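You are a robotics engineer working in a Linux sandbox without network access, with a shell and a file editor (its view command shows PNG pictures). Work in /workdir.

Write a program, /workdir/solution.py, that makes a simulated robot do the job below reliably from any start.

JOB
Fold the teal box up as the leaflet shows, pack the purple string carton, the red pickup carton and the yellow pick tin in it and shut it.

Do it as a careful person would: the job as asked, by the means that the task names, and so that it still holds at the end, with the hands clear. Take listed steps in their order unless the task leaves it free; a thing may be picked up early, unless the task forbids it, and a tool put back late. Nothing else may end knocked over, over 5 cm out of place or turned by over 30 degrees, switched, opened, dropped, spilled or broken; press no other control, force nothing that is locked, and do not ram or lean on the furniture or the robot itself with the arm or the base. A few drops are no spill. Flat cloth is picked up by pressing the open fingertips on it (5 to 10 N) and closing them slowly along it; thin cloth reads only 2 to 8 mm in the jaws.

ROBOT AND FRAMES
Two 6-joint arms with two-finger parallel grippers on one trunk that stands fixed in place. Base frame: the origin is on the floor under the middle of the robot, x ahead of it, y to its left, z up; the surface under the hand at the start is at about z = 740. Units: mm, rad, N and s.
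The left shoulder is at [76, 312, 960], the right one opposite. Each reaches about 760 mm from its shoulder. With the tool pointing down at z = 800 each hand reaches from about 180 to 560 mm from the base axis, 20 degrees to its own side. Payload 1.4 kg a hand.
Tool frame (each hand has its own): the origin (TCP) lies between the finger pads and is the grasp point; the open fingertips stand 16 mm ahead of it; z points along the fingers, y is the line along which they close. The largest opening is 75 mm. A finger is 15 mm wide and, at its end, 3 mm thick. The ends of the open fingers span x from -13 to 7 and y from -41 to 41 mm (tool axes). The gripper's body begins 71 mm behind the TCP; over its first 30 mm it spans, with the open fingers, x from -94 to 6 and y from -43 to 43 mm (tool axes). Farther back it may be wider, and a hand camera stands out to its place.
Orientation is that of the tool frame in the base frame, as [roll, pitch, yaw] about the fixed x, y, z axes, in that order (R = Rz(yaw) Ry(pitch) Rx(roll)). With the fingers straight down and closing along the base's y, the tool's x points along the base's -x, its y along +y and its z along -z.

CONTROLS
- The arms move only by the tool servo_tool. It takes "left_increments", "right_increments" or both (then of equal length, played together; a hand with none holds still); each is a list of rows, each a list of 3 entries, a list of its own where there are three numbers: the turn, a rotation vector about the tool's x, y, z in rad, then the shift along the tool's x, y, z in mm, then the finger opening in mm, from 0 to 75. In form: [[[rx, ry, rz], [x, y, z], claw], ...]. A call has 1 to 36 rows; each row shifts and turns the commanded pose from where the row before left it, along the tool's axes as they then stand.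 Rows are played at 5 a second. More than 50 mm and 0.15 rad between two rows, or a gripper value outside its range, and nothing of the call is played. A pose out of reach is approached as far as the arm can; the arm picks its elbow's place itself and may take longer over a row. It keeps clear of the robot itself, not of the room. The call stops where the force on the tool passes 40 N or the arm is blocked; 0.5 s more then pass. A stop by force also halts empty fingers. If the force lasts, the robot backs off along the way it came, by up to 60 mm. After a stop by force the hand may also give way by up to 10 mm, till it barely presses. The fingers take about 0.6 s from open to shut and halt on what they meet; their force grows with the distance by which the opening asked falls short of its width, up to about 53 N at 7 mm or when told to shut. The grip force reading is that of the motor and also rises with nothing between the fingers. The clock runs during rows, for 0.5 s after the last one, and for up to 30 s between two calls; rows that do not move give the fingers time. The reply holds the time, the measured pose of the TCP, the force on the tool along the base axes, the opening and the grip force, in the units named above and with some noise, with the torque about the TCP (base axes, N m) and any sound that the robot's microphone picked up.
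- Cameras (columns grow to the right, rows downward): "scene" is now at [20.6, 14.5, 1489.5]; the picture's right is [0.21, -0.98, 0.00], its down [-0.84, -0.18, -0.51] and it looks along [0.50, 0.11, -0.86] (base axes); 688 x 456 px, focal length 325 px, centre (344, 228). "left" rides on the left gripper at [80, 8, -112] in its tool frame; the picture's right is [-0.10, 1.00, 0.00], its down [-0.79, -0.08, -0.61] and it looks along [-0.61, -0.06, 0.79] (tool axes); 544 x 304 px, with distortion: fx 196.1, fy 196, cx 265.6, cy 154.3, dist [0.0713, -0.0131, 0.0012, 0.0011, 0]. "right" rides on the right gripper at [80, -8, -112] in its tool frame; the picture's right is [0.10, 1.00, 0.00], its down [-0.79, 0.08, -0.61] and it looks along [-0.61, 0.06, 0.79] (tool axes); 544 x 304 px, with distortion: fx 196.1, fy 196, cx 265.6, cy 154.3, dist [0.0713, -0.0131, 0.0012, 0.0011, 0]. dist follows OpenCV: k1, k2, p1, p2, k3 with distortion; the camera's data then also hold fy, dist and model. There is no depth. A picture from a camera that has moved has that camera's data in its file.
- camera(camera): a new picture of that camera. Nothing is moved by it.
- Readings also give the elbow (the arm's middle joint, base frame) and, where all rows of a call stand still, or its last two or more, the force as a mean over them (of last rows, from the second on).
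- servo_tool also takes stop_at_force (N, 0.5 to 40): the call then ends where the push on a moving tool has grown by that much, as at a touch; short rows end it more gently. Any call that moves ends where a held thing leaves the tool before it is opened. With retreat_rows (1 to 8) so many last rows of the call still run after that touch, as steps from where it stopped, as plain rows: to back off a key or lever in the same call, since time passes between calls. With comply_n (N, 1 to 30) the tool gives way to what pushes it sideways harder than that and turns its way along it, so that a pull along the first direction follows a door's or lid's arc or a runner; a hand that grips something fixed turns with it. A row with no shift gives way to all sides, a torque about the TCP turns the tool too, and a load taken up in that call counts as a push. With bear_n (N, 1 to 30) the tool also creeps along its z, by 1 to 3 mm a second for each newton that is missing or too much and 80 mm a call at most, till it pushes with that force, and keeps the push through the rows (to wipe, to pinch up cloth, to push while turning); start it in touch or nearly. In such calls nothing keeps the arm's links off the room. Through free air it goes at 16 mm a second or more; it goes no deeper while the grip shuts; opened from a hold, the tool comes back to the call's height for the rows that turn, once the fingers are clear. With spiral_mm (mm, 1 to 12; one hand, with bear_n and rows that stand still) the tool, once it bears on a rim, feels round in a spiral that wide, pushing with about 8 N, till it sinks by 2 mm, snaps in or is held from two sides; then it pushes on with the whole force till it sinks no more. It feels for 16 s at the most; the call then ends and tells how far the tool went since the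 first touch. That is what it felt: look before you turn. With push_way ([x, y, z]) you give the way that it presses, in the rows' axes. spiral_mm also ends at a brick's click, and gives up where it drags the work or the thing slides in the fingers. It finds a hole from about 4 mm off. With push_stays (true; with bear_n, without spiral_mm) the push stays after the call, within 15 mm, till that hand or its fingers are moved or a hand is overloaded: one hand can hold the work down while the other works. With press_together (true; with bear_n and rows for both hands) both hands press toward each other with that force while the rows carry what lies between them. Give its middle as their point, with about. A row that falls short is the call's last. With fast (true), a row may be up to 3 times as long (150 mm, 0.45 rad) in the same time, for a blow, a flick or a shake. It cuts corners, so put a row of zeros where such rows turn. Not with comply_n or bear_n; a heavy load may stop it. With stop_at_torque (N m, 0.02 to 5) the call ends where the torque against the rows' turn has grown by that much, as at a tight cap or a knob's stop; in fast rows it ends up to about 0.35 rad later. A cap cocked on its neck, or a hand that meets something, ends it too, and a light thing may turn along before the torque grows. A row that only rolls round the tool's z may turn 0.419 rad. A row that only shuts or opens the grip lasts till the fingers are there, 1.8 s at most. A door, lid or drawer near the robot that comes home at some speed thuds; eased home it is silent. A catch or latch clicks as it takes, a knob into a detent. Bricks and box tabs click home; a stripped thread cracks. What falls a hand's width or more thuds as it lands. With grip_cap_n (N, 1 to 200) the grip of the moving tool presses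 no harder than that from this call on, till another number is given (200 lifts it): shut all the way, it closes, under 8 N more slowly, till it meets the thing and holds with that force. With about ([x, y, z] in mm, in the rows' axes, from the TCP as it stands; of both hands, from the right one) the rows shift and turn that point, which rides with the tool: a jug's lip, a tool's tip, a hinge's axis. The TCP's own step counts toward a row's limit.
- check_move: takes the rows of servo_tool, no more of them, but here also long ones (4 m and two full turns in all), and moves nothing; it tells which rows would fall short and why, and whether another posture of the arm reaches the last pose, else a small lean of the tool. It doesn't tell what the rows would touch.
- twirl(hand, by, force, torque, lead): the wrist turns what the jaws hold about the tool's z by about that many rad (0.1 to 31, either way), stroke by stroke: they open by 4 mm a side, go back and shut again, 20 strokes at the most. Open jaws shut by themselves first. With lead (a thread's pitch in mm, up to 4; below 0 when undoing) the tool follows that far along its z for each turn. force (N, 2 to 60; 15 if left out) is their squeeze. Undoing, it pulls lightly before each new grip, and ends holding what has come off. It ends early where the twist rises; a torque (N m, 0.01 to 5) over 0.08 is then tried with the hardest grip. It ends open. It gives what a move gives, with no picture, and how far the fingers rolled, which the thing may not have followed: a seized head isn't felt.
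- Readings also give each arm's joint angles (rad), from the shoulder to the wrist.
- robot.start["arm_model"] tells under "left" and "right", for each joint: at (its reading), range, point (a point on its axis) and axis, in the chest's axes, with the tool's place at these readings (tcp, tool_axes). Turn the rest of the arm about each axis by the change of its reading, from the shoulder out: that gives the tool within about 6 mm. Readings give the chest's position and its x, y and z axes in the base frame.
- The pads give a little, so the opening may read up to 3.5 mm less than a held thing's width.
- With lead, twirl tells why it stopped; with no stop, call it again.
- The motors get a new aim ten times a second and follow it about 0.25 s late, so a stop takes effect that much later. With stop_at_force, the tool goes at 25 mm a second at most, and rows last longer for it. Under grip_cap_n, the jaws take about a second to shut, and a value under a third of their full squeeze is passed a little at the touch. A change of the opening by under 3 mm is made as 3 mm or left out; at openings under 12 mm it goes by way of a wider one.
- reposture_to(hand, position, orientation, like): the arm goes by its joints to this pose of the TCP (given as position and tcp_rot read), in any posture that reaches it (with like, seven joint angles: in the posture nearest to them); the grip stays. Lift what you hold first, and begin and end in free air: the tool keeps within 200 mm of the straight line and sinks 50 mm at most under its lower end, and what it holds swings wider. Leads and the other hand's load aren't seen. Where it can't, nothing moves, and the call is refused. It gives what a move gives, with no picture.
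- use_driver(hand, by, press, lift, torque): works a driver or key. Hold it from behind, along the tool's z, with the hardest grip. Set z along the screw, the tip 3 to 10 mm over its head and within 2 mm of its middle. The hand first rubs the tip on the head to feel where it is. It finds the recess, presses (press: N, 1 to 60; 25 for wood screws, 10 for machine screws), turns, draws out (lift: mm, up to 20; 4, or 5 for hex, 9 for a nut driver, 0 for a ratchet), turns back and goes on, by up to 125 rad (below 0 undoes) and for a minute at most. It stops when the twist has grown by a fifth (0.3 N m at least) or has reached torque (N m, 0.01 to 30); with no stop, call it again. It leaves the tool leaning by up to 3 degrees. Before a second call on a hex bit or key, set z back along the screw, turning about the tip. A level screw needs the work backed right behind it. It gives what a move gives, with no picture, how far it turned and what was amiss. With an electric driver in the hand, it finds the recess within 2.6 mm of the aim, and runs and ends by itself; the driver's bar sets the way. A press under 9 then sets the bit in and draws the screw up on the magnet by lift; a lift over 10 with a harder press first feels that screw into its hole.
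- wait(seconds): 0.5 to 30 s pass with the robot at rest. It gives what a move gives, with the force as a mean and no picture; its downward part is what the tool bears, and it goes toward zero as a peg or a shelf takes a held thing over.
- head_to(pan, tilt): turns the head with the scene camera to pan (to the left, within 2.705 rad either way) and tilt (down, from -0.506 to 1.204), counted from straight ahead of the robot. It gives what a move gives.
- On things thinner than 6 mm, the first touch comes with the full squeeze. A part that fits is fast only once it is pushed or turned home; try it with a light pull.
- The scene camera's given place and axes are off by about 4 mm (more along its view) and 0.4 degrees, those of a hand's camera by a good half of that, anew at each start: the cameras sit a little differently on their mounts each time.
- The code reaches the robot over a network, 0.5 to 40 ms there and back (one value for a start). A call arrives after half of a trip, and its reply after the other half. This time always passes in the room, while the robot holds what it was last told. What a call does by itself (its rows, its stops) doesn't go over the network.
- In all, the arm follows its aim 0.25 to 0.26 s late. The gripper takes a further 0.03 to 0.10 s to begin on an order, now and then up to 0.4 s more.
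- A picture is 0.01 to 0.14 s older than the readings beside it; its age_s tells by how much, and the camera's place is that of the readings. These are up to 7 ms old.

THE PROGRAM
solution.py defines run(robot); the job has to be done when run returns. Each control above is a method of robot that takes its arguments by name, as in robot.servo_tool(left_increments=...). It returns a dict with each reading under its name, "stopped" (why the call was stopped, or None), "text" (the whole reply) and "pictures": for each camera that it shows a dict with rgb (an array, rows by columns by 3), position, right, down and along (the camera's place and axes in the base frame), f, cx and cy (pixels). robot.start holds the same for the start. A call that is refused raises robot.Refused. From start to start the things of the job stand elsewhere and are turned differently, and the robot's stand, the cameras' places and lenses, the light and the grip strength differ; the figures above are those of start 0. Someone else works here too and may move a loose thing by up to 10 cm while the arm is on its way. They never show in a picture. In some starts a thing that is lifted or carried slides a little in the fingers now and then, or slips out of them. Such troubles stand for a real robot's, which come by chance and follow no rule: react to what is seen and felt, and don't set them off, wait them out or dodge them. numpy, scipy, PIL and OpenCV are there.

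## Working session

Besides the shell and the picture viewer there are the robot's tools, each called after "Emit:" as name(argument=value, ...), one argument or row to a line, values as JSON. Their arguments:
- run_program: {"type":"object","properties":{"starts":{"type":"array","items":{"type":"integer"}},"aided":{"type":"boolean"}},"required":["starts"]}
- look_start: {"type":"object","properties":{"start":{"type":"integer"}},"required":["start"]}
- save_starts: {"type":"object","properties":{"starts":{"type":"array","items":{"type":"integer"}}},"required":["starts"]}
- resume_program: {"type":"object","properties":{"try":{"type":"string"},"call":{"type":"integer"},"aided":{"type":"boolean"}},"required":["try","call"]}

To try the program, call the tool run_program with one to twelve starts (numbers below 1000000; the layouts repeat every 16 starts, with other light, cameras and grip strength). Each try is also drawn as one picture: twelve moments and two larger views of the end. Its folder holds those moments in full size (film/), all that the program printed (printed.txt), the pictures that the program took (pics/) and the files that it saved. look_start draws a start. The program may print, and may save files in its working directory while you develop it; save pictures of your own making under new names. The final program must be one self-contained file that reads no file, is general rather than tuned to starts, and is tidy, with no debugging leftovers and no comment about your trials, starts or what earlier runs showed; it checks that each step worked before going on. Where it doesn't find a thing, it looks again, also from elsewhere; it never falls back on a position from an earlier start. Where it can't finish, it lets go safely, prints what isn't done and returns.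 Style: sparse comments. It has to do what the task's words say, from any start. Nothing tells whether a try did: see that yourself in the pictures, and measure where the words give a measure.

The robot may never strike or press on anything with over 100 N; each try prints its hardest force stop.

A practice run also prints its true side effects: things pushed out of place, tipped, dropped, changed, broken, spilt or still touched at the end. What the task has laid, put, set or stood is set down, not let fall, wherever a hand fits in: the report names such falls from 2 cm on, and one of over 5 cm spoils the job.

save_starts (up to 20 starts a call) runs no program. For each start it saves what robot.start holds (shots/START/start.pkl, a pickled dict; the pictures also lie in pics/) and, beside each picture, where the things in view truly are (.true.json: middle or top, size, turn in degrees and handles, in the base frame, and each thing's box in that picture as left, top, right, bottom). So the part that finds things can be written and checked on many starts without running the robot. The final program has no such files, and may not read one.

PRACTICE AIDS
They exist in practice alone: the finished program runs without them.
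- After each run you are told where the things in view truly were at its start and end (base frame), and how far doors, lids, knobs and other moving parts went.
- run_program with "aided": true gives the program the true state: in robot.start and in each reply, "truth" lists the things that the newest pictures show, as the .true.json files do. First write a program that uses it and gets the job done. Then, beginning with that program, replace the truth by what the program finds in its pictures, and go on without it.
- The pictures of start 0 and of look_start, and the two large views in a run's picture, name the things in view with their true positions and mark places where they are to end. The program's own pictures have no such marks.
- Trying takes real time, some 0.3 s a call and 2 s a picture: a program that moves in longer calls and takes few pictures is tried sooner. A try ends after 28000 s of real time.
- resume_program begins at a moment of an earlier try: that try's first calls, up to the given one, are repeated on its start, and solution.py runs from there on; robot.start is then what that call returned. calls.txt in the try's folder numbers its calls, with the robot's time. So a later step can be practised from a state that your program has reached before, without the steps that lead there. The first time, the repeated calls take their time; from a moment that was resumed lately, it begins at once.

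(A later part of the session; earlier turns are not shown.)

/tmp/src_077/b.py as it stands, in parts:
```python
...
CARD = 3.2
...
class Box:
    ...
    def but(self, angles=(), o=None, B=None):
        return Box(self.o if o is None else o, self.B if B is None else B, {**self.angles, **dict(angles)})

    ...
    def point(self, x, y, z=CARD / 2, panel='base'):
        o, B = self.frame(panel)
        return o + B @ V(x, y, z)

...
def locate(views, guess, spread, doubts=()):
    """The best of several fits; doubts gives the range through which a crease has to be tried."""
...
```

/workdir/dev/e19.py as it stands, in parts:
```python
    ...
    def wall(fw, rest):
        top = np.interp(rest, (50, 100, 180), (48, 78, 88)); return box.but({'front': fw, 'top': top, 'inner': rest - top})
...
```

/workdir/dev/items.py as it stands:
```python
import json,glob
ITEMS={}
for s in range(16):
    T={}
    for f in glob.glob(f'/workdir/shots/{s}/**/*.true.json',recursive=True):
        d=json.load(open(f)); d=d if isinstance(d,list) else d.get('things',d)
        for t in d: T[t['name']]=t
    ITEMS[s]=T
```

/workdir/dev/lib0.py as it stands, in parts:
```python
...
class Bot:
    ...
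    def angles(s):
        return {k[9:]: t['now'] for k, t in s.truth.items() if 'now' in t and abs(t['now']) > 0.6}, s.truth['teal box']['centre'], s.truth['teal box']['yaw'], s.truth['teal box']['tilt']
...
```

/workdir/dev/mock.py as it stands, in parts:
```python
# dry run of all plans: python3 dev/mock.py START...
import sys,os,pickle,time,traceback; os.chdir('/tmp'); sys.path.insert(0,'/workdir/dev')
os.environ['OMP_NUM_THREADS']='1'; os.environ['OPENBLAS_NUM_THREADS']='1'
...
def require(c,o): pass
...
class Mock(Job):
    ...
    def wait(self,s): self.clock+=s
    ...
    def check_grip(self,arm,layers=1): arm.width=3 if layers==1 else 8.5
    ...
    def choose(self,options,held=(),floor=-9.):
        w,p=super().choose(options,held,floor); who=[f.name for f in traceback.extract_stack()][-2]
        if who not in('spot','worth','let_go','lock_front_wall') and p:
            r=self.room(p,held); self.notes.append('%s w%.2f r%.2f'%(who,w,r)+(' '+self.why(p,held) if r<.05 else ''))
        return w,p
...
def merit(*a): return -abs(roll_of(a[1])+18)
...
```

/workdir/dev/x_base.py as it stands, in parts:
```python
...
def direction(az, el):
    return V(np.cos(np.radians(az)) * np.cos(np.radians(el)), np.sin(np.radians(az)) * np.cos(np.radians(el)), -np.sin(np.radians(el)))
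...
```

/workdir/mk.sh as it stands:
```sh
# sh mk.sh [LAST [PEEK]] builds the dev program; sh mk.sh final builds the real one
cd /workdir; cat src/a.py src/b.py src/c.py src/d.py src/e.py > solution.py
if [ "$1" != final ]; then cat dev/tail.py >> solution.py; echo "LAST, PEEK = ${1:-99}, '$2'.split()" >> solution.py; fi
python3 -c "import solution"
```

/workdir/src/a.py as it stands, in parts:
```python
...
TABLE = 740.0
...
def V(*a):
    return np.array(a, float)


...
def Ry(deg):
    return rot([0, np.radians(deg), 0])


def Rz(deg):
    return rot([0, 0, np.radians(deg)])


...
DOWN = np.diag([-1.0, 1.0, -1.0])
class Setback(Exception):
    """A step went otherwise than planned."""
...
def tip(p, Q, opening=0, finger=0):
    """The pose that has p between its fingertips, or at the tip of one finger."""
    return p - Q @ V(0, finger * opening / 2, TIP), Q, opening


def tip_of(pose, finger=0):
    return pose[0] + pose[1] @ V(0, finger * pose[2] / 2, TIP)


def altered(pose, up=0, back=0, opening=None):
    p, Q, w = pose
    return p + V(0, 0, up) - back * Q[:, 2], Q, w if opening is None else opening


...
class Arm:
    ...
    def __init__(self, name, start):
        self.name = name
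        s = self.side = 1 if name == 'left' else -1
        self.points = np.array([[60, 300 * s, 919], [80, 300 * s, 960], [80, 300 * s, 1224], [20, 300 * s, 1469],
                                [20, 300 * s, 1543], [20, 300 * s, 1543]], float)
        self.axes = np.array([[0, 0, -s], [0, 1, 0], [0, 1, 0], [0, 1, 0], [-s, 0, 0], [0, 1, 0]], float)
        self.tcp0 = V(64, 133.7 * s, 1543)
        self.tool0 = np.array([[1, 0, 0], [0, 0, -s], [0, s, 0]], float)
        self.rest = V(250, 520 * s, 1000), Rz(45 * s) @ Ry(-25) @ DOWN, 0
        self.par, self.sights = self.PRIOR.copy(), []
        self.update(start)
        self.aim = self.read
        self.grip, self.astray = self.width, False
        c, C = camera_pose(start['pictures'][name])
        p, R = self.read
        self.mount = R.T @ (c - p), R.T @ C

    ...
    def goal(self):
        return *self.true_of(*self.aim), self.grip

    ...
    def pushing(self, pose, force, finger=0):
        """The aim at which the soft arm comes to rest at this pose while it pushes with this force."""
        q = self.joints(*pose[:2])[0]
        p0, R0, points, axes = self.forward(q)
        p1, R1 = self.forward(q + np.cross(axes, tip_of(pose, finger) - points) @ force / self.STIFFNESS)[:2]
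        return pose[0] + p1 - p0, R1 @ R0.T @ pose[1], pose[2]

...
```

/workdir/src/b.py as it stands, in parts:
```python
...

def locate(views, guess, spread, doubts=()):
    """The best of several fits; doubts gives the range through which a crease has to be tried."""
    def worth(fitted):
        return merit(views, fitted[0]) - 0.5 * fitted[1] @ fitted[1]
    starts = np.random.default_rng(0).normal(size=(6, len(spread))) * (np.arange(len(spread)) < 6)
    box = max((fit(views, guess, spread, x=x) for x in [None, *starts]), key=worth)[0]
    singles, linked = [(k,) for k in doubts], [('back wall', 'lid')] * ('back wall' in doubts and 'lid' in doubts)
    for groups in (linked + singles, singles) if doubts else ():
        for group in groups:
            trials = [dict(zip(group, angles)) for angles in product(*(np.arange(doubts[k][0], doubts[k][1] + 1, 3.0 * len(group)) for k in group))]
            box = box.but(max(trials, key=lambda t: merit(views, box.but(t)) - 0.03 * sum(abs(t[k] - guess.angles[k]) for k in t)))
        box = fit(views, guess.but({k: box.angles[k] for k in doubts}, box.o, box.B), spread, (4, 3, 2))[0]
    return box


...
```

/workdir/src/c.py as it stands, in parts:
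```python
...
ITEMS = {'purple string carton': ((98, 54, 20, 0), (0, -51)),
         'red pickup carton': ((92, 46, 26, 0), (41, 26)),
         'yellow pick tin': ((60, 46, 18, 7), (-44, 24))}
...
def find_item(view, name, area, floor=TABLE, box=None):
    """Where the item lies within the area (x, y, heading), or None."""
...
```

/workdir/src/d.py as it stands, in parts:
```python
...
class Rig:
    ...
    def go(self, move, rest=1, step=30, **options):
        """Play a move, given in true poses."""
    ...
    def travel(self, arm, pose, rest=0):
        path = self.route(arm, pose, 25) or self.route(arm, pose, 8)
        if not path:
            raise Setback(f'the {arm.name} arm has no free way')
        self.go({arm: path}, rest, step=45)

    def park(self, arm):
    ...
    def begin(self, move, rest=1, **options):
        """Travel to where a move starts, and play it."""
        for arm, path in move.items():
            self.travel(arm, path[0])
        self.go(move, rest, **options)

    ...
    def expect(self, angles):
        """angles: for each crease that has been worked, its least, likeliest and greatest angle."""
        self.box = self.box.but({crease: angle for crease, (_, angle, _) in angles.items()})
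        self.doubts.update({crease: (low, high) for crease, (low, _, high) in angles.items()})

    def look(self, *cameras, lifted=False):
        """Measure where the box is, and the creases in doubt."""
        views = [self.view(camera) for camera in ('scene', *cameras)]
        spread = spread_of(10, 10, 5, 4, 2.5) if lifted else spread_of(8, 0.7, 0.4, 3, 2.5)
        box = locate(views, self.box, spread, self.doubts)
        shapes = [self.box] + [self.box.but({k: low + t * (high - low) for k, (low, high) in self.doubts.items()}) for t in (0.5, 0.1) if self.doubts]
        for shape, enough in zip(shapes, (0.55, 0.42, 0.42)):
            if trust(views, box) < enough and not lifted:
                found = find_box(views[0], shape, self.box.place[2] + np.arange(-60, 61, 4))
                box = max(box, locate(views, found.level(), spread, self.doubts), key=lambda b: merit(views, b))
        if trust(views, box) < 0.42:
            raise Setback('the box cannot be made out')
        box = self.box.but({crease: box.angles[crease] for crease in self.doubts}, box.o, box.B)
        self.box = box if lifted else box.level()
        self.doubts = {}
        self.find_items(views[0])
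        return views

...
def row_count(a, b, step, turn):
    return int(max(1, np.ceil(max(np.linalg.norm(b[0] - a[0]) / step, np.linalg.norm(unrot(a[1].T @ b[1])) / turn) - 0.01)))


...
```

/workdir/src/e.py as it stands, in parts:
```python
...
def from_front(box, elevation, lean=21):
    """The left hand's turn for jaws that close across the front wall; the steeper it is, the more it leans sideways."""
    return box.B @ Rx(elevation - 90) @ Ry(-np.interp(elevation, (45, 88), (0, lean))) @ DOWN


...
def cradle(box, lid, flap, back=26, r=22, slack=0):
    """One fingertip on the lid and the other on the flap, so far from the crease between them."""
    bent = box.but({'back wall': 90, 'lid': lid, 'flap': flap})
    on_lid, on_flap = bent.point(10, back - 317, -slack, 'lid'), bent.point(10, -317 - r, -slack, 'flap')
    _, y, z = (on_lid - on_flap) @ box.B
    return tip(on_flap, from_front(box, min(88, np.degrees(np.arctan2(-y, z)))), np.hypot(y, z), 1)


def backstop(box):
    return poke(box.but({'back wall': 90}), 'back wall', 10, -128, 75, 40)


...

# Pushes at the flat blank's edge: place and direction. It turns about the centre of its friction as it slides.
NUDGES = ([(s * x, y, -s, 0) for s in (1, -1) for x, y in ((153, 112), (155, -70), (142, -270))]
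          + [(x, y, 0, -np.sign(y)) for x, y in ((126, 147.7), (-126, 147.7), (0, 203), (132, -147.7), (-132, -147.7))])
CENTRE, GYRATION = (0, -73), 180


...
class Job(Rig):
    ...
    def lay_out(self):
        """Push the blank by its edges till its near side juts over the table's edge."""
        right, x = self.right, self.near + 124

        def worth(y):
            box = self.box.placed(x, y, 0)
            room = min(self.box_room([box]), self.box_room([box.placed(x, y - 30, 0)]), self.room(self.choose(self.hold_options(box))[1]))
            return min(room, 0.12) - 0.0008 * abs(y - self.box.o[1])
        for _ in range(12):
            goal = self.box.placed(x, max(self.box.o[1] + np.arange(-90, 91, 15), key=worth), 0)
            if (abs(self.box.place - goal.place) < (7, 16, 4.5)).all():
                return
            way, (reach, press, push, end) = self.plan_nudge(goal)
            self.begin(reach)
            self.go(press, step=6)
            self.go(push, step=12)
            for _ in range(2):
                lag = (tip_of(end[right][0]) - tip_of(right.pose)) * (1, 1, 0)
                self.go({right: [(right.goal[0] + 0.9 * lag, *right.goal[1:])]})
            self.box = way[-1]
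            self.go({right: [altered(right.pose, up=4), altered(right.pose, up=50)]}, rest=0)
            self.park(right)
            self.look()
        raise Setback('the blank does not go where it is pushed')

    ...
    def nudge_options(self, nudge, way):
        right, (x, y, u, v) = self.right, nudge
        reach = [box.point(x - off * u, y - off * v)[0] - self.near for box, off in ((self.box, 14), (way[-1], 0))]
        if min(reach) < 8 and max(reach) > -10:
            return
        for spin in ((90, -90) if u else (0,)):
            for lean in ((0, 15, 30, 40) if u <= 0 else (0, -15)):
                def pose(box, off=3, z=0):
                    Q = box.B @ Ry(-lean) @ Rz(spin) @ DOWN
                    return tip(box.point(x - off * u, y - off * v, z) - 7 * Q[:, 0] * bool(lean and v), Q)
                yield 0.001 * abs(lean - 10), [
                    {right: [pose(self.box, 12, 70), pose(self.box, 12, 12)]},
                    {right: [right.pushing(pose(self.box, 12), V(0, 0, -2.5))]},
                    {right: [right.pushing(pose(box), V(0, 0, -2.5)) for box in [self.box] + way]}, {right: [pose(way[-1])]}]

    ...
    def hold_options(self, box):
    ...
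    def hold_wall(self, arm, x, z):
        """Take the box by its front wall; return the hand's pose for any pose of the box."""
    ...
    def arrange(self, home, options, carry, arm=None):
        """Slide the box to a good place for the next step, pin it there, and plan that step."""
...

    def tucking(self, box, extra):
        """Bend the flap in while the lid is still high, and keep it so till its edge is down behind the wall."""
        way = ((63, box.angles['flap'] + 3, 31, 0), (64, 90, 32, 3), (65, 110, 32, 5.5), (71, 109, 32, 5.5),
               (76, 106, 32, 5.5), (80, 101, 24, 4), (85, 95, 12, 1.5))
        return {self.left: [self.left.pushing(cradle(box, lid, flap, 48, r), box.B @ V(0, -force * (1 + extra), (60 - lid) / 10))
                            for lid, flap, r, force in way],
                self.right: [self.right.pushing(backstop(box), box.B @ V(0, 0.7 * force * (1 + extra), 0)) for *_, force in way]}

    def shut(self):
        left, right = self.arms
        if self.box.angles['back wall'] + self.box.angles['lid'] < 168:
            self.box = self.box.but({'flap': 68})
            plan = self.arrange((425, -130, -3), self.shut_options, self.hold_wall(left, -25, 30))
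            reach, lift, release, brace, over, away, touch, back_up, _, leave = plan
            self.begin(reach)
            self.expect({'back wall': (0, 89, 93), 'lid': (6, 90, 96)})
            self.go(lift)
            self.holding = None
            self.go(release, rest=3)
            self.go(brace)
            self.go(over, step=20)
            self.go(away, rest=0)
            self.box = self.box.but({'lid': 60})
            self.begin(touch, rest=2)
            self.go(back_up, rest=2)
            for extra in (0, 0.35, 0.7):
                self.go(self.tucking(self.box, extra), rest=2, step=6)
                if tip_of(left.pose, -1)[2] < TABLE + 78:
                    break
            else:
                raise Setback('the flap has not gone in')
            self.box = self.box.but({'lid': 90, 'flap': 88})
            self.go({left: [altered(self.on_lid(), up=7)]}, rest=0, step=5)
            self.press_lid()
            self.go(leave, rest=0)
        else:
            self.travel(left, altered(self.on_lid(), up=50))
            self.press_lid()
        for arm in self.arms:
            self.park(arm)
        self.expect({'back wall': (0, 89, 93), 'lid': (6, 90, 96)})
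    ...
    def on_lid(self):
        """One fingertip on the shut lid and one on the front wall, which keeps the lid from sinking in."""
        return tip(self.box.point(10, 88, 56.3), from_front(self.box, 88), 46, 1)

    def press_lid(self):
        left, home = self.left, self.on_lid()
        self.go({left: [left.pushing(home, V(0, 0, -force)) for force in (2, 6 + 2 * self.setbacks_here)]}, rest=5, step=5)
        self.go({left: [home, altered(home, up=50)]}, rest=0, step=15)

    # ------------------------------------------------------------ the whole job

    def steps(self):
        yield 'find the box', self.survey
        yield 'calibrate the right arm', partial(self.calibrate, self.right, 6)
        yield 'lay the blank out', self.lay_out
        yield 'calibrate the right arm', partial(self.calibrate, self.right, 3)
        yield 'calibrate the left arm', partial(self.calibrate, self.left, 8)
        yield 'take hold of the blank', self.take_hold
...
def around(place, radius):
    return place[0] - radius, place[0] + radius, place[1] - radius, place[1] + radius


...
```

View /tmp/crops.png

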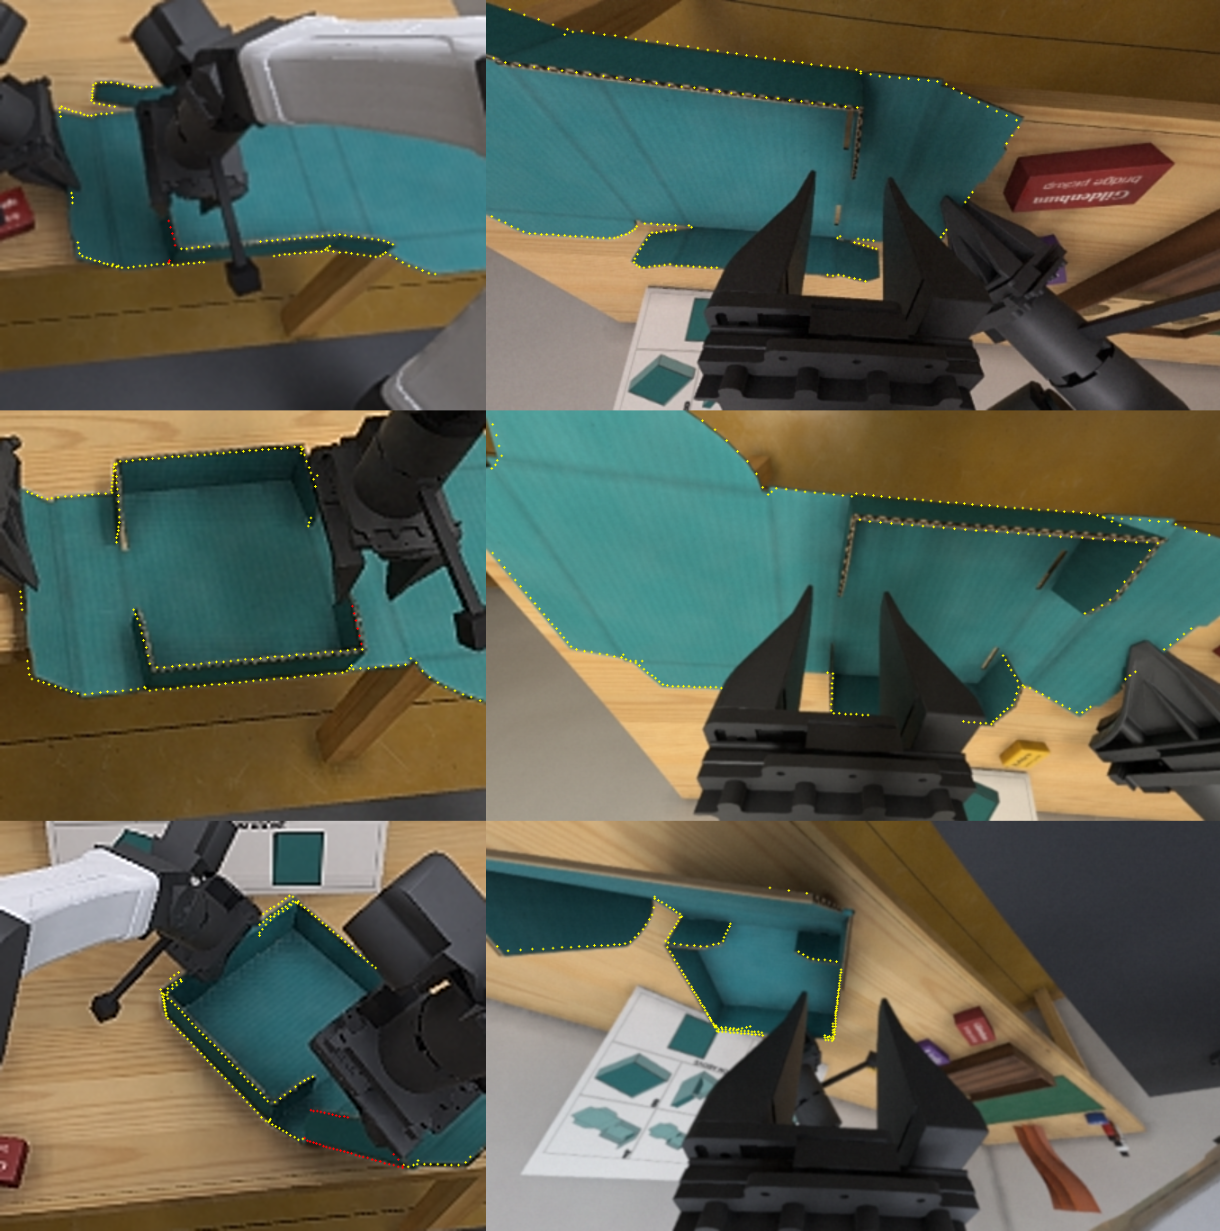

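```bash
cd /workdir; for s in 2 3; do echo "=== $s"; sed -n '/^  table/p;/STEP 2/,$p' runs/079_start$s/log.txt | grep -vE "^ +[0-9]+ lay_out r|choose" | cut -c1-330 | head -26; done; sed -n '/^class Rig/,/def expect/p' src/d.py
```

```text
=== 2
  table 252 [633.2 116.8] [ 418.7 -186.2  -17.6] {'pur': array([603.6,  77.8,  -2.4]), 'red': array([456.3,  87.9,   3.5]), 'yel': array([404. , 175. ,  23.8])} T[[ 418. -189.  741.] -17 tilt 0] 
STEP 2 lay the blank out | call 18 clock 38.8 real 75
  nudge [ 418.7 -186.2  -17.6] -> [ 380.  -177.2   -8.4] goal [ 376.  -201.2   -0. ]
    46 begin r [164.3 114.7  14.3] err [-0.7  2.6  2.4] F [-0.4  0.8  0. ] w 0.0
  look #8 59s trust 0.90 [ 379.9 -176.6   -9.6] roll -0  | T[[ 379. -180.  742.] -9 tilt 0] 
  nudge [ 379.9 -176.6   -9.6] -> [ 390.3 -177.8   -3.1] goal [ 376.  -191.6   -0. ]
      ! ["right hand out of reach, approached as far as the arm can: row 3 (row 3: the arm would meet the robot's body; short by 15.0 mm and 0.0 rad)"]
    65 begin r [-152.7 -271.5   29. ] err [ 1.2 -1.2 17.5] F [-0.6  0.7  1.7] w 0.0
  SETBACK Setback('a pose was out of reach') ['lay_out', 'begin', 'go', 'go', 'play'] T[[ 379. -180.  742.] -9 tilt 0] 
  RECOVER
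    66 let_go r [-153.7 -269.9   44.2] err [-0.8  2.  14.3] F [-0.5  0.3 -0.9] w 22.1
    67 let_go r [-139.9 -271.4  116.5] err [-2.2  0.4 13.4] F [-0.1  0.8 -4.2] w 22.1
  look #9 72s trust 0.90 [ 379.9 -176.6   -9.7] roll -0  | T[[ 379. -180.  742.] -9 tilt 0] 
  nudge [ 379.9 -176.6   -9.7] -> [ 390.3 -177.8   -3.1] goal [ 376.  -191.6   -0. ]
      ! ["right hand out of reach, approached as far as the arm can: row 3 (row 3: the arm would meet the robot's body; short by 16.0 mm and 0.0 rad)"]
    78 begin r [-151.6 -271.7   29.3] err [ 2.4 -1.4 17.8] F [-0.8  0.1  1.7] w 0.0
  SETBACK Setback('a pose was out of reach') ['lay_out', 'begin', 'go', 'go', 'play'] T[[ 379. -180.  742.] -9 tilt 0] 
  RECOVER
    79 let_go r [-152.6 -270.9   44.7] err [-0.9  1.1 14.6] F [-0.1  0.4 -1.4] w 22.1
    80 let_go r [-138.3 -271.3  118.2] err [-1.8  0.8 14.9] F [ 0.2 -1.  -4.9] w 22.1
  look #10 84s trust 0.89 [ 380.  -176.6   -9.7] roll -0  | T[[ 379. -180.  742.] -9 tilt 0] 
  nudge [ 380.  -176.6   -9.7] -> [ 390.4 -177.8   -3.1] goal [ 376.  -191.6   -0. ]
      ! ["right hand out of reach, approached as far as the arm can: row 3 (row 3: the arm would meet the robot's body; short by 17.0 mm and 0.0 rad)"]
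    91 begin r [-152.7 -271.1   29.9] err [ 1.3 -0.8 18.4] F [0.6 0.6 3.2] w 0.0
  SETBACK Setback('a pose was out of reach') ['lay_out', 'begin', 'go', 'go', 'play'] T[[ 379. -180.  742.] -9 tilt 0] 
  RECOVER
=== 3
  table 202 [586.   41.8] [ 361.3 -181.2   -6.3] {'pur': array([431. , 150.8, 102.9]), 'red': array([255.7,  46. ,  66.8]), 'yel': array([275.3, 178.1,  62.9])} T[[ 361. -186.  741.] -6 tilt 0] 
STEP 2 lay the blank out | call 18 clock 39.6 real 65
  nudge [ 361.3 -181.1   -6.3] -> [ 364.5 -208.7  -12.3] goal [ 326.2 -226.1   -0. ]
    47 begin r [133.2 162.2  17.5] err [1.1 2.4 2. ] F [-0.4 -0.   1.1] w 0.0
  look #8 58s trust 0.89 [ 362.3 -203.8  -11.3] roll -0  | T[[ 362. -209.  741.] -11 tilt 0] 
  nudge [ 362.3 -203.8  -11.3] -> [ 350.4 -262.6  -11.3] goal [ 326.2 -218.8   -0. ]
    66 begin r [  7.6 215.4  14.4] err [0.8 0.3 0.6] F [-5.2 -5.1  1.7] w 0.0
  look #9 77s trust 0.85 [ 351.3 -258.6  -11.2] roll -0  | T[[ 351. -264.  742.] -11 tilt 0] 
  nudge [ 351.3 -258.6  -11.2] -> [ 321.4 -254.5   -4.2] goal [ 326.2 -258.6   -0. ]
    87 begin r [165.1 111.1  16.8] err [ 0.1 -1.   4.8] F [1.  0.9 2.5] w 0.0
  look #10 98s trust 0.72 [ 320.  -255.4   -4.9] roll -0  | T[[ 320. -260.  742.] -5 tilt 0] 
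  nudge [ 320.  -255.4   -4.9] -> [ 315.1 -235.8   -0.4] goal [ 326.2 -255.4   -0. ]
    104 begin r [ 139.7 -161.4   18.2] err [ 0.9 -1.7  4.4] F [-0.4 -0.4  0.2] w 0.0
  look #11 113s trust 0.71 [ 316.  -236.9   -0.2] roll -0  | T[[ 316. -242.  741.] 0 tilt 0] 
  SETBACK Setback('the blank cannot be pushed') ['lay_out', 'plan_nudge', 'plan_nudge'] T[[ 316. -242.  741.] 0 tilt 0] 
  RECOVER
  look #12 113s trust 0.71 [ 316.1 -236.9   -0.2] roll -0  | T[[ 316. -242.  741.] 0 tilt 0] 
  SETBACK Setback('the blank cannot be pushed') ['lay_out', 'plan_nudge', 'plan_nudge'] T[[ 316. -242.  741.] 0 tilt 0] 
  RECOVER
  look #13 113s trust 0.71 [ 316.1 -236.9   -0.2] roll -0  | T[[ 316. -242.  741.] 0 tilt 0] 
  SETBACK Setback('the blank cannot be pushed') ['lay_out', 'plan_nudge', 'plan_nudge'] T[[ 316. -242.  741.] 0 tilt 0] 
  RECOVER
  look #14 113s trust 0.72 [ 316.  -237.    -0.2] roll -0  | T[[ 316. -242.  741.] 0 tilt 0] 
  SETBACK Setback('the blank cannot be pushed') ['lay_out', 'plan_nudge', 'plan_nudge'] T[[ 316. -242.  741.] 0 tilt 0] 
  RECOVER
  look #15 113s trust 0.71 [ 316.1 -237.    -0.2] roll -0  | T[[ 316. -242.  741.] 0 tilt 0] 
class Rig:
    """The two arms, the cameras and what is known of the table."""

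    def __init__(self, robot):
        self.robot = robot
        self.arms = self.left, self.right = Arm('left', robot.start), Arm('right', robot.start)
        self.box, self.doubts = None, {}
        self.items, self.packed = {}, {}
        self.near, self.end, self.leaflet = 0, -1000, V(1000, 0)
        self.scene_error = np.zeros(3), np.eye(3)
        self.clicks = 0

    def take(self, reply):
        for arm in self.arms:
            arm.update(reply)
        self.clicks += sum(line.count('click') for line in reply['text'].split('\n') if line.startswith('heard'))
        return reply

    def wait(self, seconds):
        self.take(self.robot.wait(seconds=seconds))

    def go(self, move, rest=1, step=30, **options):
        """Play a move, given in true poses."""
        rows, last = {arm: [] for arm in move}, {arm: arm.goal for arm in move}
        for station in self.stations([move]):
            n = max(row_count(last[arm], station[arm], step, 0.13) for arm in move)
            for arm in move:
                for p, R, opening in (blend(last[arm], station[arm], t) for t in shares(n)):
                    rows[arm].append((*arm.read_of(p, R), opening))
                    if arm.joints(*rows[arm][-1][:2])[1] < -0.02:
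                        raise Setback(f'a pose is out of reach of the {arm.name} arm')
            last = station
        rows = {arm: path + path[-1:] * rest for arm, path in rows.items()}
        for _ in range(20):
            rows = self.play(rows, options)
            if not any(rows.values()):
                return
        raise Setback('the hands keep stopping')

    def play(self, rows, options):
        """Send as many rows as one call takes, and return those that are left."""
        before = {arm: (*arm.aim, arm.grip) for arm in self.arms}
        reply = self.take(self.robot.servo_tool(**{f'{arm.name}_increments': increments(before[arm], path[:36]) for arm, path in rows.items()}, **options))
        for arm, path in rows.items():
            *arm.aim, arm.grip = path[:36][-1]
        stopped = reply['stopped'] or ''
        if not stopped:
            short = [arm for arm in rows if f'{arm.name} hand out of reach' in reply['text']]
            for arm in short:
                arm.astray = True
            if any(row_count(arm.aim, arm.read, 14, 0.1) > 1 for arm in short):
                raise Setback('a pose was out of reach')
            return {arm: path[36:] for arm, path in rows.items()}
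        for arm in self.arms:
            arm.aim, arm.astray = arm.read, False
        if 'left the tool' not in stopped:
            raise Setback(stopped)
        # Card that gives way in the jaws stops a call too, and both arms then lose their aims.
        k, n = int(re.search(r'row (\d+)', reply['text']).group(1)), max(map(len, rows.values()))
        rows = {arm: rows.get(arm, [before[arm]] * n)[min(k, n) - 1:] for arm in self.arms}
        starts = {arm: (*arm.read, path[0][2]) for arm, path in rows.items()}
        n = max(row_count(starts[arm], path[0], 45, 0.14) for arm, path in rows.items())
        return {arm: [blend(starts[arm], path[0], t) for t in shares(n)] + path[1:] for arm, path in rows.items()}

    @staticmethod
    def stations(plan, held=()):
        now = dict(held)
        for move in plan:
            for k in range(max(map(len, move.values()))):
                now = {**now, **{arm: path[min(k, len(path) - 1)] for arm, path in move.items()}}
                yield now

    def item_gap(self, balls):
        gaps = [1000]
        for name, place in self.items.items():
            size = V(*ITEMS[name][0][:3])
            beyond = abs((balls[:, :3] - V(*place[:2], TABLE)) @ Rz(place[2])) - size * (0.5, 0.5, 1)
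            gaps.append((distance(beyond) - balls[:, 3]).min())
        return min(gaps)

    def leaflet_gap(self, balls):
        x, y, z, radius = balls.T
        return (distance(np.c_[self.leaflet[0] + 0.15 * (z - TABLE) - x, y - self.leaflet[1]]) - radius).min()

    def room(self, plan, held=(), floor=-9.0):
        """How much leeway a plan leaves at its tightest, in rad or 100 mm; the count ends once it is below floor."""
        stations, bodies, room = list(self.stations(plan, held)), {}, ROOMY
        for k in np.random.default_rng(0).permutation(len(stations)):
            for arm, pose in stations[k].items():
                if id(pose) not in bodies:
                    q, margin = arm.joints(*arm.read_of(*pose[:2], rounds=1))
                    balls, trunk = arm.body(q, pose[2])
                    bodies[id(pose)] = balls
                    borne = V(0, 0, 0.6 * max(0, TABLE - tip_of(pose)[2]), 0)
                    room = min(room, margin, trunk / 100, self.leaflet_gap(balls) / 100, self.item_gap(balls + borne) / 100)
            if len(stations[k]) == 2:
                a, b = (bodies[id(pose)] for pose in stations[k].values())
                room = min(room, (np.linalg.norm(a[-1] - b[-1]) - 185) / 100, (gap(a, b) - 15) / 100)
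            if room <= floor:
                break
        return room

    def choose(self, options, held=(), floor=-9.0):
        """The plan with the most room for its cost, and what it is worth."""
        best = None
        for cost, plan in options:
            if ROOMY - cost > floor:
                worth = self.room(plan, held, floor + cost) - cost
                if worth > floor:
                    floor, best = worth, plan
        return floor, best

    def route(self, arm, pose, room):
        """A way through free air, by the joints, with at most one bend."""
        other = self.arms[arm is self.left]
        opening = max(arm.grip, pose[2])
        things = other.body(other.joints(*other.pose[:2])[0], other.grip)[0] + V(0, 0, 0, 30)
        if self.box:
            things = np.vstack([things, self.box.cloud()])

        def clearance(q):
            balls, trunk = arm.body(q, opening)
            return min(gap(balls, things), self.item_gap(balls), self.leaflet_gap(balls), (balls[:, 2] - balls[:, 3]).min() - TABLE - 20, trunk + 8)
        q0, q1 = (arm.joints(*end[:2])[0] for end in (arm.goal, pose))
        c0, c1, rng = clearance(q0), clearance(q1), np.random.default_rng(0)
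        vias = (q0 + q1) / 2 + rng.normal(size=(600, 6)) * rng.uniform(0.1, 0.8, (600, 1))
        vias = np.clip(vias, arm.LIMITS[:, 0] + 0.2, arm.LIMITS[:, 1] - 0.2)
        for via in [(q0 + q1) / 2, *vias[(np.linalg.norm(vias - q0, axis=1) + np.linalg.norm(vias - q1, axis=1)).argsort()]]:
            path = np.vstack([np.linspace(a, b, int(abs(b - a).max() / 0.08) + 2)[1:] for a, b in ((q0, via), (via, q1))])
            if all(clearance(q) > min(room, c0 + 40 * abs(q - q0).max() - 3, c1 + 40 * abs(q - q1).max() - 3) for q in rng.permutation(path)):
                return [(*arm.forward(q)[:2], pose[2] if t > 0.5 else opening) for q, t in zip(path, shares(len(path)))]

    def travel(self, arm, pose, rest=0):
        path = self.route(arm, pose, 25) or self.route(arm, pose, 8)
        if not path:
            raise Setback(f'the {arm.name} arm has no free way')
        self.go({arm: path}, rest, step=45)

    def park(self, arm):
        if not arm.parked:
            self.travel(arm, arm.rest)
        if arm.astray:
            # A row that fell short has left the aim unknown; this move sets it anew.
            p, R = arm.read
            self.take(self.robot.reposture_to(hand=arm.name, position=p.tolist(), like=list(arm.angles),
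                                              orientation=Rotation.from_matrix(R).as_euler('xyz').tolist()))
            arm.aim, arm.astray = (p, R), False

    def begin(self, move, rest=1, **options):
        """Travel to where a move starts, and play it."""
        for arm, path in move.items():
            self.travel(arm, path[0])
        self.go(move, rest, **options)

    def view(self, camera):
        picture = self.robot.camera(camera=camera)['pictures'][camera]
        if camera == 'scene':
            c, C = camera_pose(picture)
            pose = c + C @ self.scene_error[0], C @ self.scene_error[1]
        else:
            arm = self.arms[camera == 'right']
            pose = arm.eye(arm.posture_of(picture), arm.par)
        return View(picture, pose, np.vstack([arm.shadow() for arm in self.arms]))

    def expect(self, angles):
```

```bash
cd /workdir; sed -n '1,52p' src/b.py; sed -n '/^def tip(/,/^def row_count/p' src/a.py | head -50; sed -n 21,31p src/e.py; sed -n '/^def trunk_gap/,/^class/p' src/a.py | head -20
```

```text
# ---------------------------------------------------------------- the box

CARD = 3.2
# On the flat blank x runs to the far side and y to the front wall.
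# panel: parent, a point of its crease, the way it runs from there
CREASES = {
    'far side': ('base', (101.5, 0), (1, 0)), 'near side': ('base', (-101.5, 0), (-1, 0)),
    'far front ear': ('far side', (101.5, 88.2), (0, 1)), 'near front ear': ('near side', (-101.5, 88.2), (0, 1)),
    'far back ear': ('far side', (101.5, -88.2), (0, -1)), 'near back ear': ('near side', (-101.5, -88.2), (0, -1)),
    'front wall': ('base', (0, 91.5), (0, 1)), 'wall top': ('front wall', (0, 144.6), (0, 1)),
    'inner wall': ('wall top', (0, 151.4), (0, 1)),
    'back wall': ('base', (0, -91.5), (0, -1)), 'lid': ('back wall', (0, -144.9), (0, -1)), 'flap': ('lid', (0, -317), (0, -1)),
    'far wing': ('lid', (96.8, -230), (1, 0)), 'near wing': ('lid', (-96.8, -230), (-1, 0))}


def strip(x0, y0, x1, y1):
    return [(x0, y0), (x1, y1), (-x1, y1), (-x0, y0)]


SHAPES = {
    'base': strip(101.5, -91.5, 101.5, 91.5), 'front wall': strip(101.5, 91.5, 101.5, 144.6),
    'wall top': strip(101.5, 144.6, 99.2, 151.4), 'inner wall': strip(99.2, 151.4, 96.1, 203),
    'back wall': strip(101.5, -144.9, 101.5, -91.5), 'lid': strip(96.8, -317, 96.8, -144.9), 'flap': strip(80.8, -362, 92.6, -317),
    'far side': [(101.5, -88.2), (155, -88.2), (155, 88.2), (101.5, 88.2)],
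    'far front ear': [(104.5, 88.2), (153.1, 88.2), (153.1, 130), (143, 147.7), (104.5, 147.7)],
    'far wing': [(96.8, -310.5), (142, -293), (142, -198), (128, -173), (113, -156.2), (96.8, -149.5)]}
SHAPES['far back ear'] = [(x, -y) for x, y in SHAPES['far front ear'][::-1]]
SHAPES.update({k.replace('far', 'near'): [(-x, y) for x, y in v[::-1]] for k, v in SHAPES.items() if 'far' in k})
PANELS = ['base'] + list(CREASES)


def borders(polygon):
    corners = np.array(polygon, float)
    sides = np.roll(corners, -1, 0) - corners
    return corners, sides, sides[:, ::-1] * [1, -1] / np.linalg.norm(sides, axis=1)[:, None]


BORDERS = [borders(SHAPES[name]) for name in PANELS]


def inside(k, xy):
    corners, _, normals = BORDERS[k]
    return (xy @ normals.T < (corners * normals).sum(1)).all(-1)


def rim():
    """Points round both faces of each panel: panel, place, outward normal, face, whether the card is cut there."""
    rows = []
    for k, border in enumerate(BORDERS):
        for corner, side, normal in zip(*border):
            n = int(np.linalg.norm(side) / 6)
            for t in (np.arange(n) + 0.5) / max(n, 1):
def tip(p, Q, opening=0, finger=0):
    """The pose that has p between its fingertips, or at the tip of one finger."""
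    return p - Q @ V(0, finger * opening / 2, TIP), Q, opening


def tip_of(pose, finger=0):
    return pose[0] + pose[1] @ V(0, finger * pose[2] / 2, TIP)


def altered(pose, up=0, back=0, opening=None):
    p, Q, w = pose
    return p + V(0, 0, up) - back * Q[:, 2], Q, w if opening is None else opening


def blend(a, b, t):
    return a[0] + (b[0] - a[0]) * t, a[1] @ rot(unrot(a[1].T @ b[1]) * t), a[2] + (b[2] - a[2]) * t


def shares(n):
    return np.arange(1, n + 1) / n


def gap(balls, others):
    """The least distance between two sets of balls (x, y, z, radius)."""
    return (cdist(balls[:, :3], others[:, :3]) - balls[:, 3:] - others[:, 3]).min(initial=1000)


def dots(points, radius=0):
    return np.c_[points, np.full(len(points), radius)]


def distance(beyond):
    """The signed distances from a block of points that lie so far beyond its faces."""
    return np.linalg.norm(np.maximum(beyond, 0), axis=1) + np.minimum(beyond.max(1), 0)


def trunk_gap(balls):
    x, y, z = balls[:, 0], abs(balls[:, 1]), balls[:, 2]
    beam = distance(np.c_[x - 166, y - 437, np.maximum(758 - z, z - 867)])
    shoulder = np.sqrt((x - 60) ** 2 + (y - 300) ** 2 + (z - np.clip(z, 800, 978)) ** 2) - 60
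    return (np.minimum(beam, shoulder) - balls[:, 3]).min()


# ---------------------------------------------------------------- arms

class Arm:
    """Kinematics of one arm, and a model of how its true pose differs from its readings."""

    LIMITS = np.array([[-2.583, 3.019], [-1.536, 2.059], [0.035, 3.054], [-1.536, 1.536], [0.035, 3.107], [-2.059, 2.059]])
    # joint offsets (deg), shoulder turn (deg) and shift, camera shift and turn (deg), sag of the joints (deg)
def from_front(box, elevation, lean=21):
    """The left hand's turn for jaws that close across the front wall; the steeper it is, the more it leans sideways."""
    return box.B @ Rx(elevation - 90) @ Ry(-np.interp(elevation, (45, 88), (0, lean))) @ DOWN


def poke(box, panel, x, y, azimuth, elevation, off=1, opening=0):
    """Shut fingertips at the outer face of a panel."""
    Q = Rz(azimuth - 90) @ Rx(90 - elevation) @ DOWN if azimuth > 0 else Rz(azimuth + 90) @ Rx(elevation - 90) @ DOWN
    return tip(box.point(x, y, -off, panel), box.B @ Q, opening)


def trunk_gap(balls):
    x, y, z = balls[:, 0], abs(balls[:, 1]), balls[:, 2]
    beam = distance(np.c_[x - 166, y - 437, np.maximum(758 - z, z - 867)])
    shoulder = np.sqrt((x - 60) ** 2 + (y - 300) ** 2 + (z - np.clip(z, 800, 978)) ** 2) - 60
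    return (np.minimum(beam, shoulder) - balls[:, 3]).min()


# ---------------------------------------------------------------- arms

class Arm:
```

```bash
cd /workdir; grep -h "bend r" runs/079_*/log.txt | awk '{print $NF}' | sort -n | uniq -c | awk '$2<15{printf "%s:%s ", $2, $1}'; echo
cat > /tmp/ed.py <<'E'
import sys; sys.path.insert(0,'/workdir/dev'); from sub import *
sub('a', "self.par, self.sights = self.PRIOR.copy(), []", "self.par, self.sights, self.barred = self.PRIOR.copy(), [], []")
sub('d', """            for arm in short:
                arm.astray = True
            if any(row_count(arm.aim, arm.read, 14, 0.1) > 1 for arm in short):
                raise Setback('a pose was out of reach')
""", """            for arm in short:
                arm.astray = True
            for arm in short:
                if row_count(arm.aim, arm.read, 14, 0.1) > 1:
                    arm.barred.append(arm.goal)
                    raise Setback('a pose was out of reach')
""",
"""                    room = min(room, margin, trunk / 100,""", """                    if any(row_count(pose, barred, 25, 0.15) == 1 for barred in arm.barred):
                        margin = -0.2
                    room = min(room, margin, trunk / 100,""",
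"def look(self, *cameras, lifted=False):", "def look(self, *cameras, lifted=False, faith=0):",
"box = locate(views, self.box, spread, self.doubts)\n", "box = locate(views, self.box, spread, self.doubts, faith)\n")
sub('b', '''def locate(views, guess, spread, doubts=()):
    """The best of several fits; doubts gives the range through which a crease has to be tried."""
''', '''def locate(views, guess, spread, doubts=(), faith=0):
    """The best of several fits. doubts: the range to try for a crease; faith: the merit it takes to leave the guess far."""
    def cost(angles):
        return sum(0.03 * abs(a - guess.angles[k]) + faith * (abs(a - guess.angles[k]) > 18) for k, a in angles.items())

''', "key=lambda t: merit(views, box.but(t)) - 0.03 * sum(abs(t[k] - guess.angles[k]) for k in t)))", "key=lambda t: merit(views, box.but(t)) - cost(t)))")
sub('e', """        self.begin(reach)
        self.go(pinch, rest=3)
        self.check_grip(self.right)
        self.expect(angles)
        self.go(fold, rest=2)
        self.wait(seconds)
        self.go(leave, rest=2)
        self.look('right')
""", """        self.begin(reach)
        self.expect({crease: (low, self.box.angles[crease], high) for crease, (low, _, high) in angles.items()})
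        self.go(pinch, rest=3)
        self.check_grip(self.right)
        self.expect(angles)
        self.go(fold, rest=2)
        self.wait(seconds)
        self.check_grip(self.right)
        self.go(leave, rest=2)
        self.look('right', faith=12)
""",
# drag
"""# Pushes at the flat blank's edge: place and direction. It turns about the centre of its friction as it slides.
NUDGES = ([(s * x, y, -s, 0) for s in (1, -1) for x, y in ((153, 112), (155, -70), (142, -270))]
          + [(x, y, 0, -np.sign(y)) for x, y in ((126, 147.7), (-126, 147.7), (0, 203), (132, -147.7), (-132, -147.7))])
CENTRE, GYRATION = (0, -73), 180
""", """# The flat blank turns about the centre of its friction as it slides.
CENTRE, GYRATION = (0, -73), 180
# Place and direction of pushes at its edge, and of a drag on that centre.
NUDGES = ([(s * x, y, -s, 0) for s in (1, -1) for x, y in ((153, 112), (155, -70), (142, -270))]
          + [(x, y, 0, -np.sign(y)) for x, y in ((126, 147.7), (-126, 147.7), (0, 203), (132, -147.7), (-132, -147.7))]
          + [(*CENTRE, 1, 0)])
""",
"""        for spin in ((90, -90) if u else (0,)):
            for lean in ((0, 15, 30, 40) if u <= 0 else (0, -15)):
                def pose(box, off=3, z=0):
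                    Q = box.B @ Ry(-lean) @ Rz(spin) @ DOWN
                    return tip(box.point(x - off * u, y - off * v, z) - 7 * Q[:, 0] * bool(lean and v), Q)
""", """        drag = (x, y) == CENTRE
        force = V(0, 0, -11 if drag else -2.5)
        for spin in ((90, -90) if u else (0,)):
            for lean in ((0, 15, 30, 40) if u <= 0 else (0, -15)):
                def pose(box, off=3, z=0):
                    Q = box.B @ Ry(-lean) @ Rz(spin) @ DOWN
                    p = box.point(x, y, z + CARD) if drag else box.point(x - off * u, y - off * v, z)
                    return tip(p - 7 * Q[:, 0] * bool(lean and v), Q)
""",
"""                    {right: [right.pushing(pose(self.box, 12), V(0, 0, -2.5))]},
                    {right: [right.pushing(pose(box), V(0, 0, -2.5)) for box in [self.box] + way]}""",
"""                    {right: [right.pushing(pose(self.box, 12), force)]},
                    {right: [right.pushing(pose(box), force) for box in [self.box] + way]}""",
"""            if (abs(self.box.place - goal.place) < (7, 16, 4.5)).all():
                return
""", """            off = self.box.place - goal.place
            roomy = self.room(self.choose(self.hold_options(self.box))[1]) > 0.06
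            if -7 - 6 * roomy < off[0] < 7 and (abs(off[1:]) < (16, 4.5)).all():
                return
""")
cut('e', "    def tucking(self, box, extra):", "    # ------------------------------------------------------------ the whole job", '''    def tucking(self, box, extra):
        """Bend the flap in while the lid is still high, and open the jaws once its edge is down behind the wall."""
        way = ((63, box.angles['flap'] + 3, 31, 0), (64, 90, 32, 3), (65, 110, 32, 5.5), (71, 110, 32, 5.5), (76, 108, 31, 5.5), (80, 104, 27, 5))
        poses = [(cradle(box, lid, flap, 48, r), V(0, -force * (1 + extra), (60 - lid) / 10)) for lid, flap, r, force in way]
        poses.append((on_lid(box, 8, 64), V(0, -1, -3)))
        return {self.left: [self.left.pushing(pose, box.B @ force) for pose, force in poses],
                self.right: [self.right.pushing(backstop(box), box.B @ V(0, -0.7 * force[1], 0)) for _, force in poses]}

    def shut(self):
        if self.box.angles['back wall'] + self.box.angles['lid'] < 150:
            self.tuck_flap()
        else:
            self.travel(self.left, on_lid(self.box, 60))
            self.press_lid()
        for arm in self.arms:
            self.park(arm)
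        self.expect({'back wall': (0, 89, 93), 'lid': (6, 90, 96)})
        view, place = self.look()[0], self.box.place
        require(self.box.angles['back wall'] + self.box.angles['lid'] > 175, 'the lid stands ajar')
        require(all(find_item(view, name, around(place, 110)) is None for name in ITEMS), 'the lid does not cover the items')

    def tuck_flap(self):
        self.box = self.box.but({'flap': 68})
        plan = self.arrange((425, -130, -3), self.shut_options, self.hold_wall(self.left, -25, 30))
        reach, lift, release, brace, over, away, touch, back_up, _, leave = plan
        self.begin(reach)
        self.expect({'back wall': (0, 89, 93), 'lid': (6, 90, 96)})
        self.go(lift)
        self.holding = None
        self.go(release, rest=3)
        self.go(brace)
        self.go(over, step=20)
        self.go(away, rest=0)
        self.box = self.box.but({'lid': 60})
        self.begin(touch, rest=2)
        self.go(back_up, rest=2)
        for extra in (0, 0.2, 0.4):
            self.go(self.tucking(self.box, extra), rest=2, step=6)
            if self.press_lid():
                break
        else:
            raise Setback('the flap has not gone in')
        self.box = self.box.but({'lid': 90, 'flap': 88})
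        self.go(leave, rest=0)

    def press_lid(self):
        """Press the lid home, and tell whether it went down."""
        left, home = self.left, on_lid(self.box)
        self.go({left: [left.pushing(home, V(0, 0, -force)) for force in (3, 7 + 2 * self.setbacks_here)]}, rest=5, step=5)
        down = tip_of(left.pose, -1)[2] < TABLE + 70
        self.go({left: [home, altered(home, up=50)]}, rest=0, step=15)
        return down

''')
sub('e', '''def backstop(box):''', '''def on_lid(box, up=0, opening=56):
    """One fingertip on the shut lid and one on the front wall, which keeps the lid from sinking in."""
    return tip(box.point(10, 33, 58 + up), from_front(box, 88), opening, -1)


def backstop(box):''')
E
python3 /tmp/ed.py; sh mk.sh 99 "tuck_flap press_lid"; cat dev/mock.py | head -70; cat mock.sh
```

```text
0.0:12 1.8:6 1.9:21 2.0:56 2.1:28 2.2:29 2.3:1 2.4:1 2.6:2 2.7:4 2.8:2 3.3:2 3.4:2 3.5:4 3.6:1 3.7:1 
# dry run of all plans: python3 dev/mock.py START...
import sys,os,pickle,time,traceback; os.chdir('/tmp'); sys.path.insert(0,'/workdir/dev')
os.environ['OMP_NUM_THREADS']='1'; os.environ['OPENBLAS_NUM_THREADS']='1'
from items import ITEMS as TRUE
exec(''.join(open(f'/workdir/src/{n}.py').read() for n in 'abcde'))
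np.set_printoptions(suppress=True,precision=1,linewidth=220)
EDGE={3:200,6:200,8:350,**dict.fromkeys((2,5,7,11,12,13,14),250),**dict.fromkeys((0,1,4,9,10,15),300)}
def require(c,o): pass
class R:
    class Refused(Exception): pass
    def head_to(self,**k): return None
class Mock(Job):
    def __init__(self,s):
        r=R(); r.start=pickle.load(open(f'/workdir/shots/{s}/start.pkl','rb')); super().__init__(r); self.s=s; self.clock=0; self.notes=[]
        self.T={n:V(*t['centre'][:2],t['yaw']) for n,t in TRUE[s].items() if n in ITEMS or n=='teal box'}
    def take(self,r): pass
    def wait(self,s): self.clock+=s
    def play(self,rows,options):
        for arm,path in rows.items():
            *arm.aim,arm.grip=path[-1]; arm.read=tuple(arm.aim); arm.width=max(arm.grip,3)
            if self.holding and self.holding[0]=='front wall' and arm is self.left: arm.width=8.5
            m=min(arm.joints(*p[:2])[1] for p in path); tr=min(arm.body(arm.joints(*p[:2])[0],p[2])[1] for p in path)
            if m<0.01 or tr<0: self.notes.append('%s %s margin %.2f trunk %.0f'%([f.name for f in traceback.extract_stack()][-3],arm.name,m,tr))
        self.clock+=len(path)/5+.5
        return {}
    def check_grip(self,arm,layers=1): arm.width=3 if layers==1 else 8.5
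    def survey(self):
        for arm in self.arms: self.park(arm)
        b=self.T['teal box']; self.box=Box(np.zeros(3),np.eye(3)).placed(b[0],b[1],b[2]%360-180); self.near=EDGE[self.s]; self.end=self.box.cloud()[:,1].min(); self.leaflet=V(self.near+385,b[1]+240)
        self.items={n:p for n,p in self.T.items() if n in ITEMS}
    def hold_blank(self,elevation=50):
        self.holding='inner wall'; return lambda box,press=0: tip(box.point(-10,175,22),box.B@Rx(elevation-90)@DOWN)
    def calibrate(self,arm,count): pass
    def view(self,c): return None
    def look(self,*a,lifted=False):
        self.doubts={}
        if not lifted: self.box=self.box.level()
        return [None]
    def find(self,name): return self.T[name]
    def spot(self,home,*a):
        t=time.process_time(); p=super().spot(home,*a); self.notes.append('spot %s %.1fs'%(p,time.process_time()-t)); return p
    def choose(self,options,held=(),floor=-9.):
        w,p=super().choose(options,held,floor); who=[f.name for f in traceback.extract_stack()][-2]
        if who not in('spot','worth','let_go','lock_front_wall') and p:
            r=self.room(p,held); self.notes.append('%s w%.2f r%.2f'%(who,w,r)+(' '+self.why(p,held) if r<.05 else ''))
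        return w,p
    def plan_nudge(self,goal):
        way,p=super().plan_nudge(goal); self.notes[-1:]=['%s'%(way[-1].place.round(),)]; return way,p
    def why(self,plan,held):
        out=[]; now=dict(held)
        for i,move in enumerate(plan):
          for k,st in enumerate(self.stations([move],now)):
            B=[]
            for arm,pose in st.items():
                q,m=arm.joints(*arm.read_of(*pose[:2])); b,tr=arm.body(q,pose[2]); B.append(b)
                j=np.minimum(q-arm.LIMITS[:,0],arm.LIMITS[:,1]-q).argmin()+1
                out+=[(v,f'{n}:{arm.name[0]}@{i}.{k}') for n,v in ((f'J{j}',m),('trunk',tr/100),('wall',self.leaflet_gap(b)/100),('item',self.item_gap(b+V(0,0,.6*max(0,TABLE-tip_of(pose)[2]),0))/100))]
            if len(B)==2: out+=[((np.linalg.norm(B[0][-1]-B[1][-1])-185)/100,f'wrists@{i}.{k}'),((gap(*B)-15)/100,f'arms@{i}.{k}')]
          now=st
        return min(out)[1]
    def pack(self,name):
        global find_item
        find_item=lambda *a,**k:self.T[name]
        super().pack(name)
def merit(*a): return -abs(roll_of(a[1])+18)
if __name__=='__main__':
  for s in map(int,sys.argv[1:]):
    j=Mock(s); print('=== start',s,'edge',EDGE[s],j.T['teal box'])
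    for k,(what,step) in list(enumerate(j.steps()))[:int(os.environ.get('LAST',99))]:
        t=time.process_time()
cd /workdir; (python3 dev/mock.py 0 1 2 3 4 5 6 7 > /tmp/m1.txt 2>&1 &  python3 dev/mock.py 8 9 10 11 12 13 14 15 > /tmp/m2.txt 2>&1; wait); cat /tmp/m1.txt /tmp/m2.txt | awk '/===/{s=$3} /FAIL|@|Error|margin| r0.0[0-6]/{print s": "$0}' | cut -c1-${1:-190}
```

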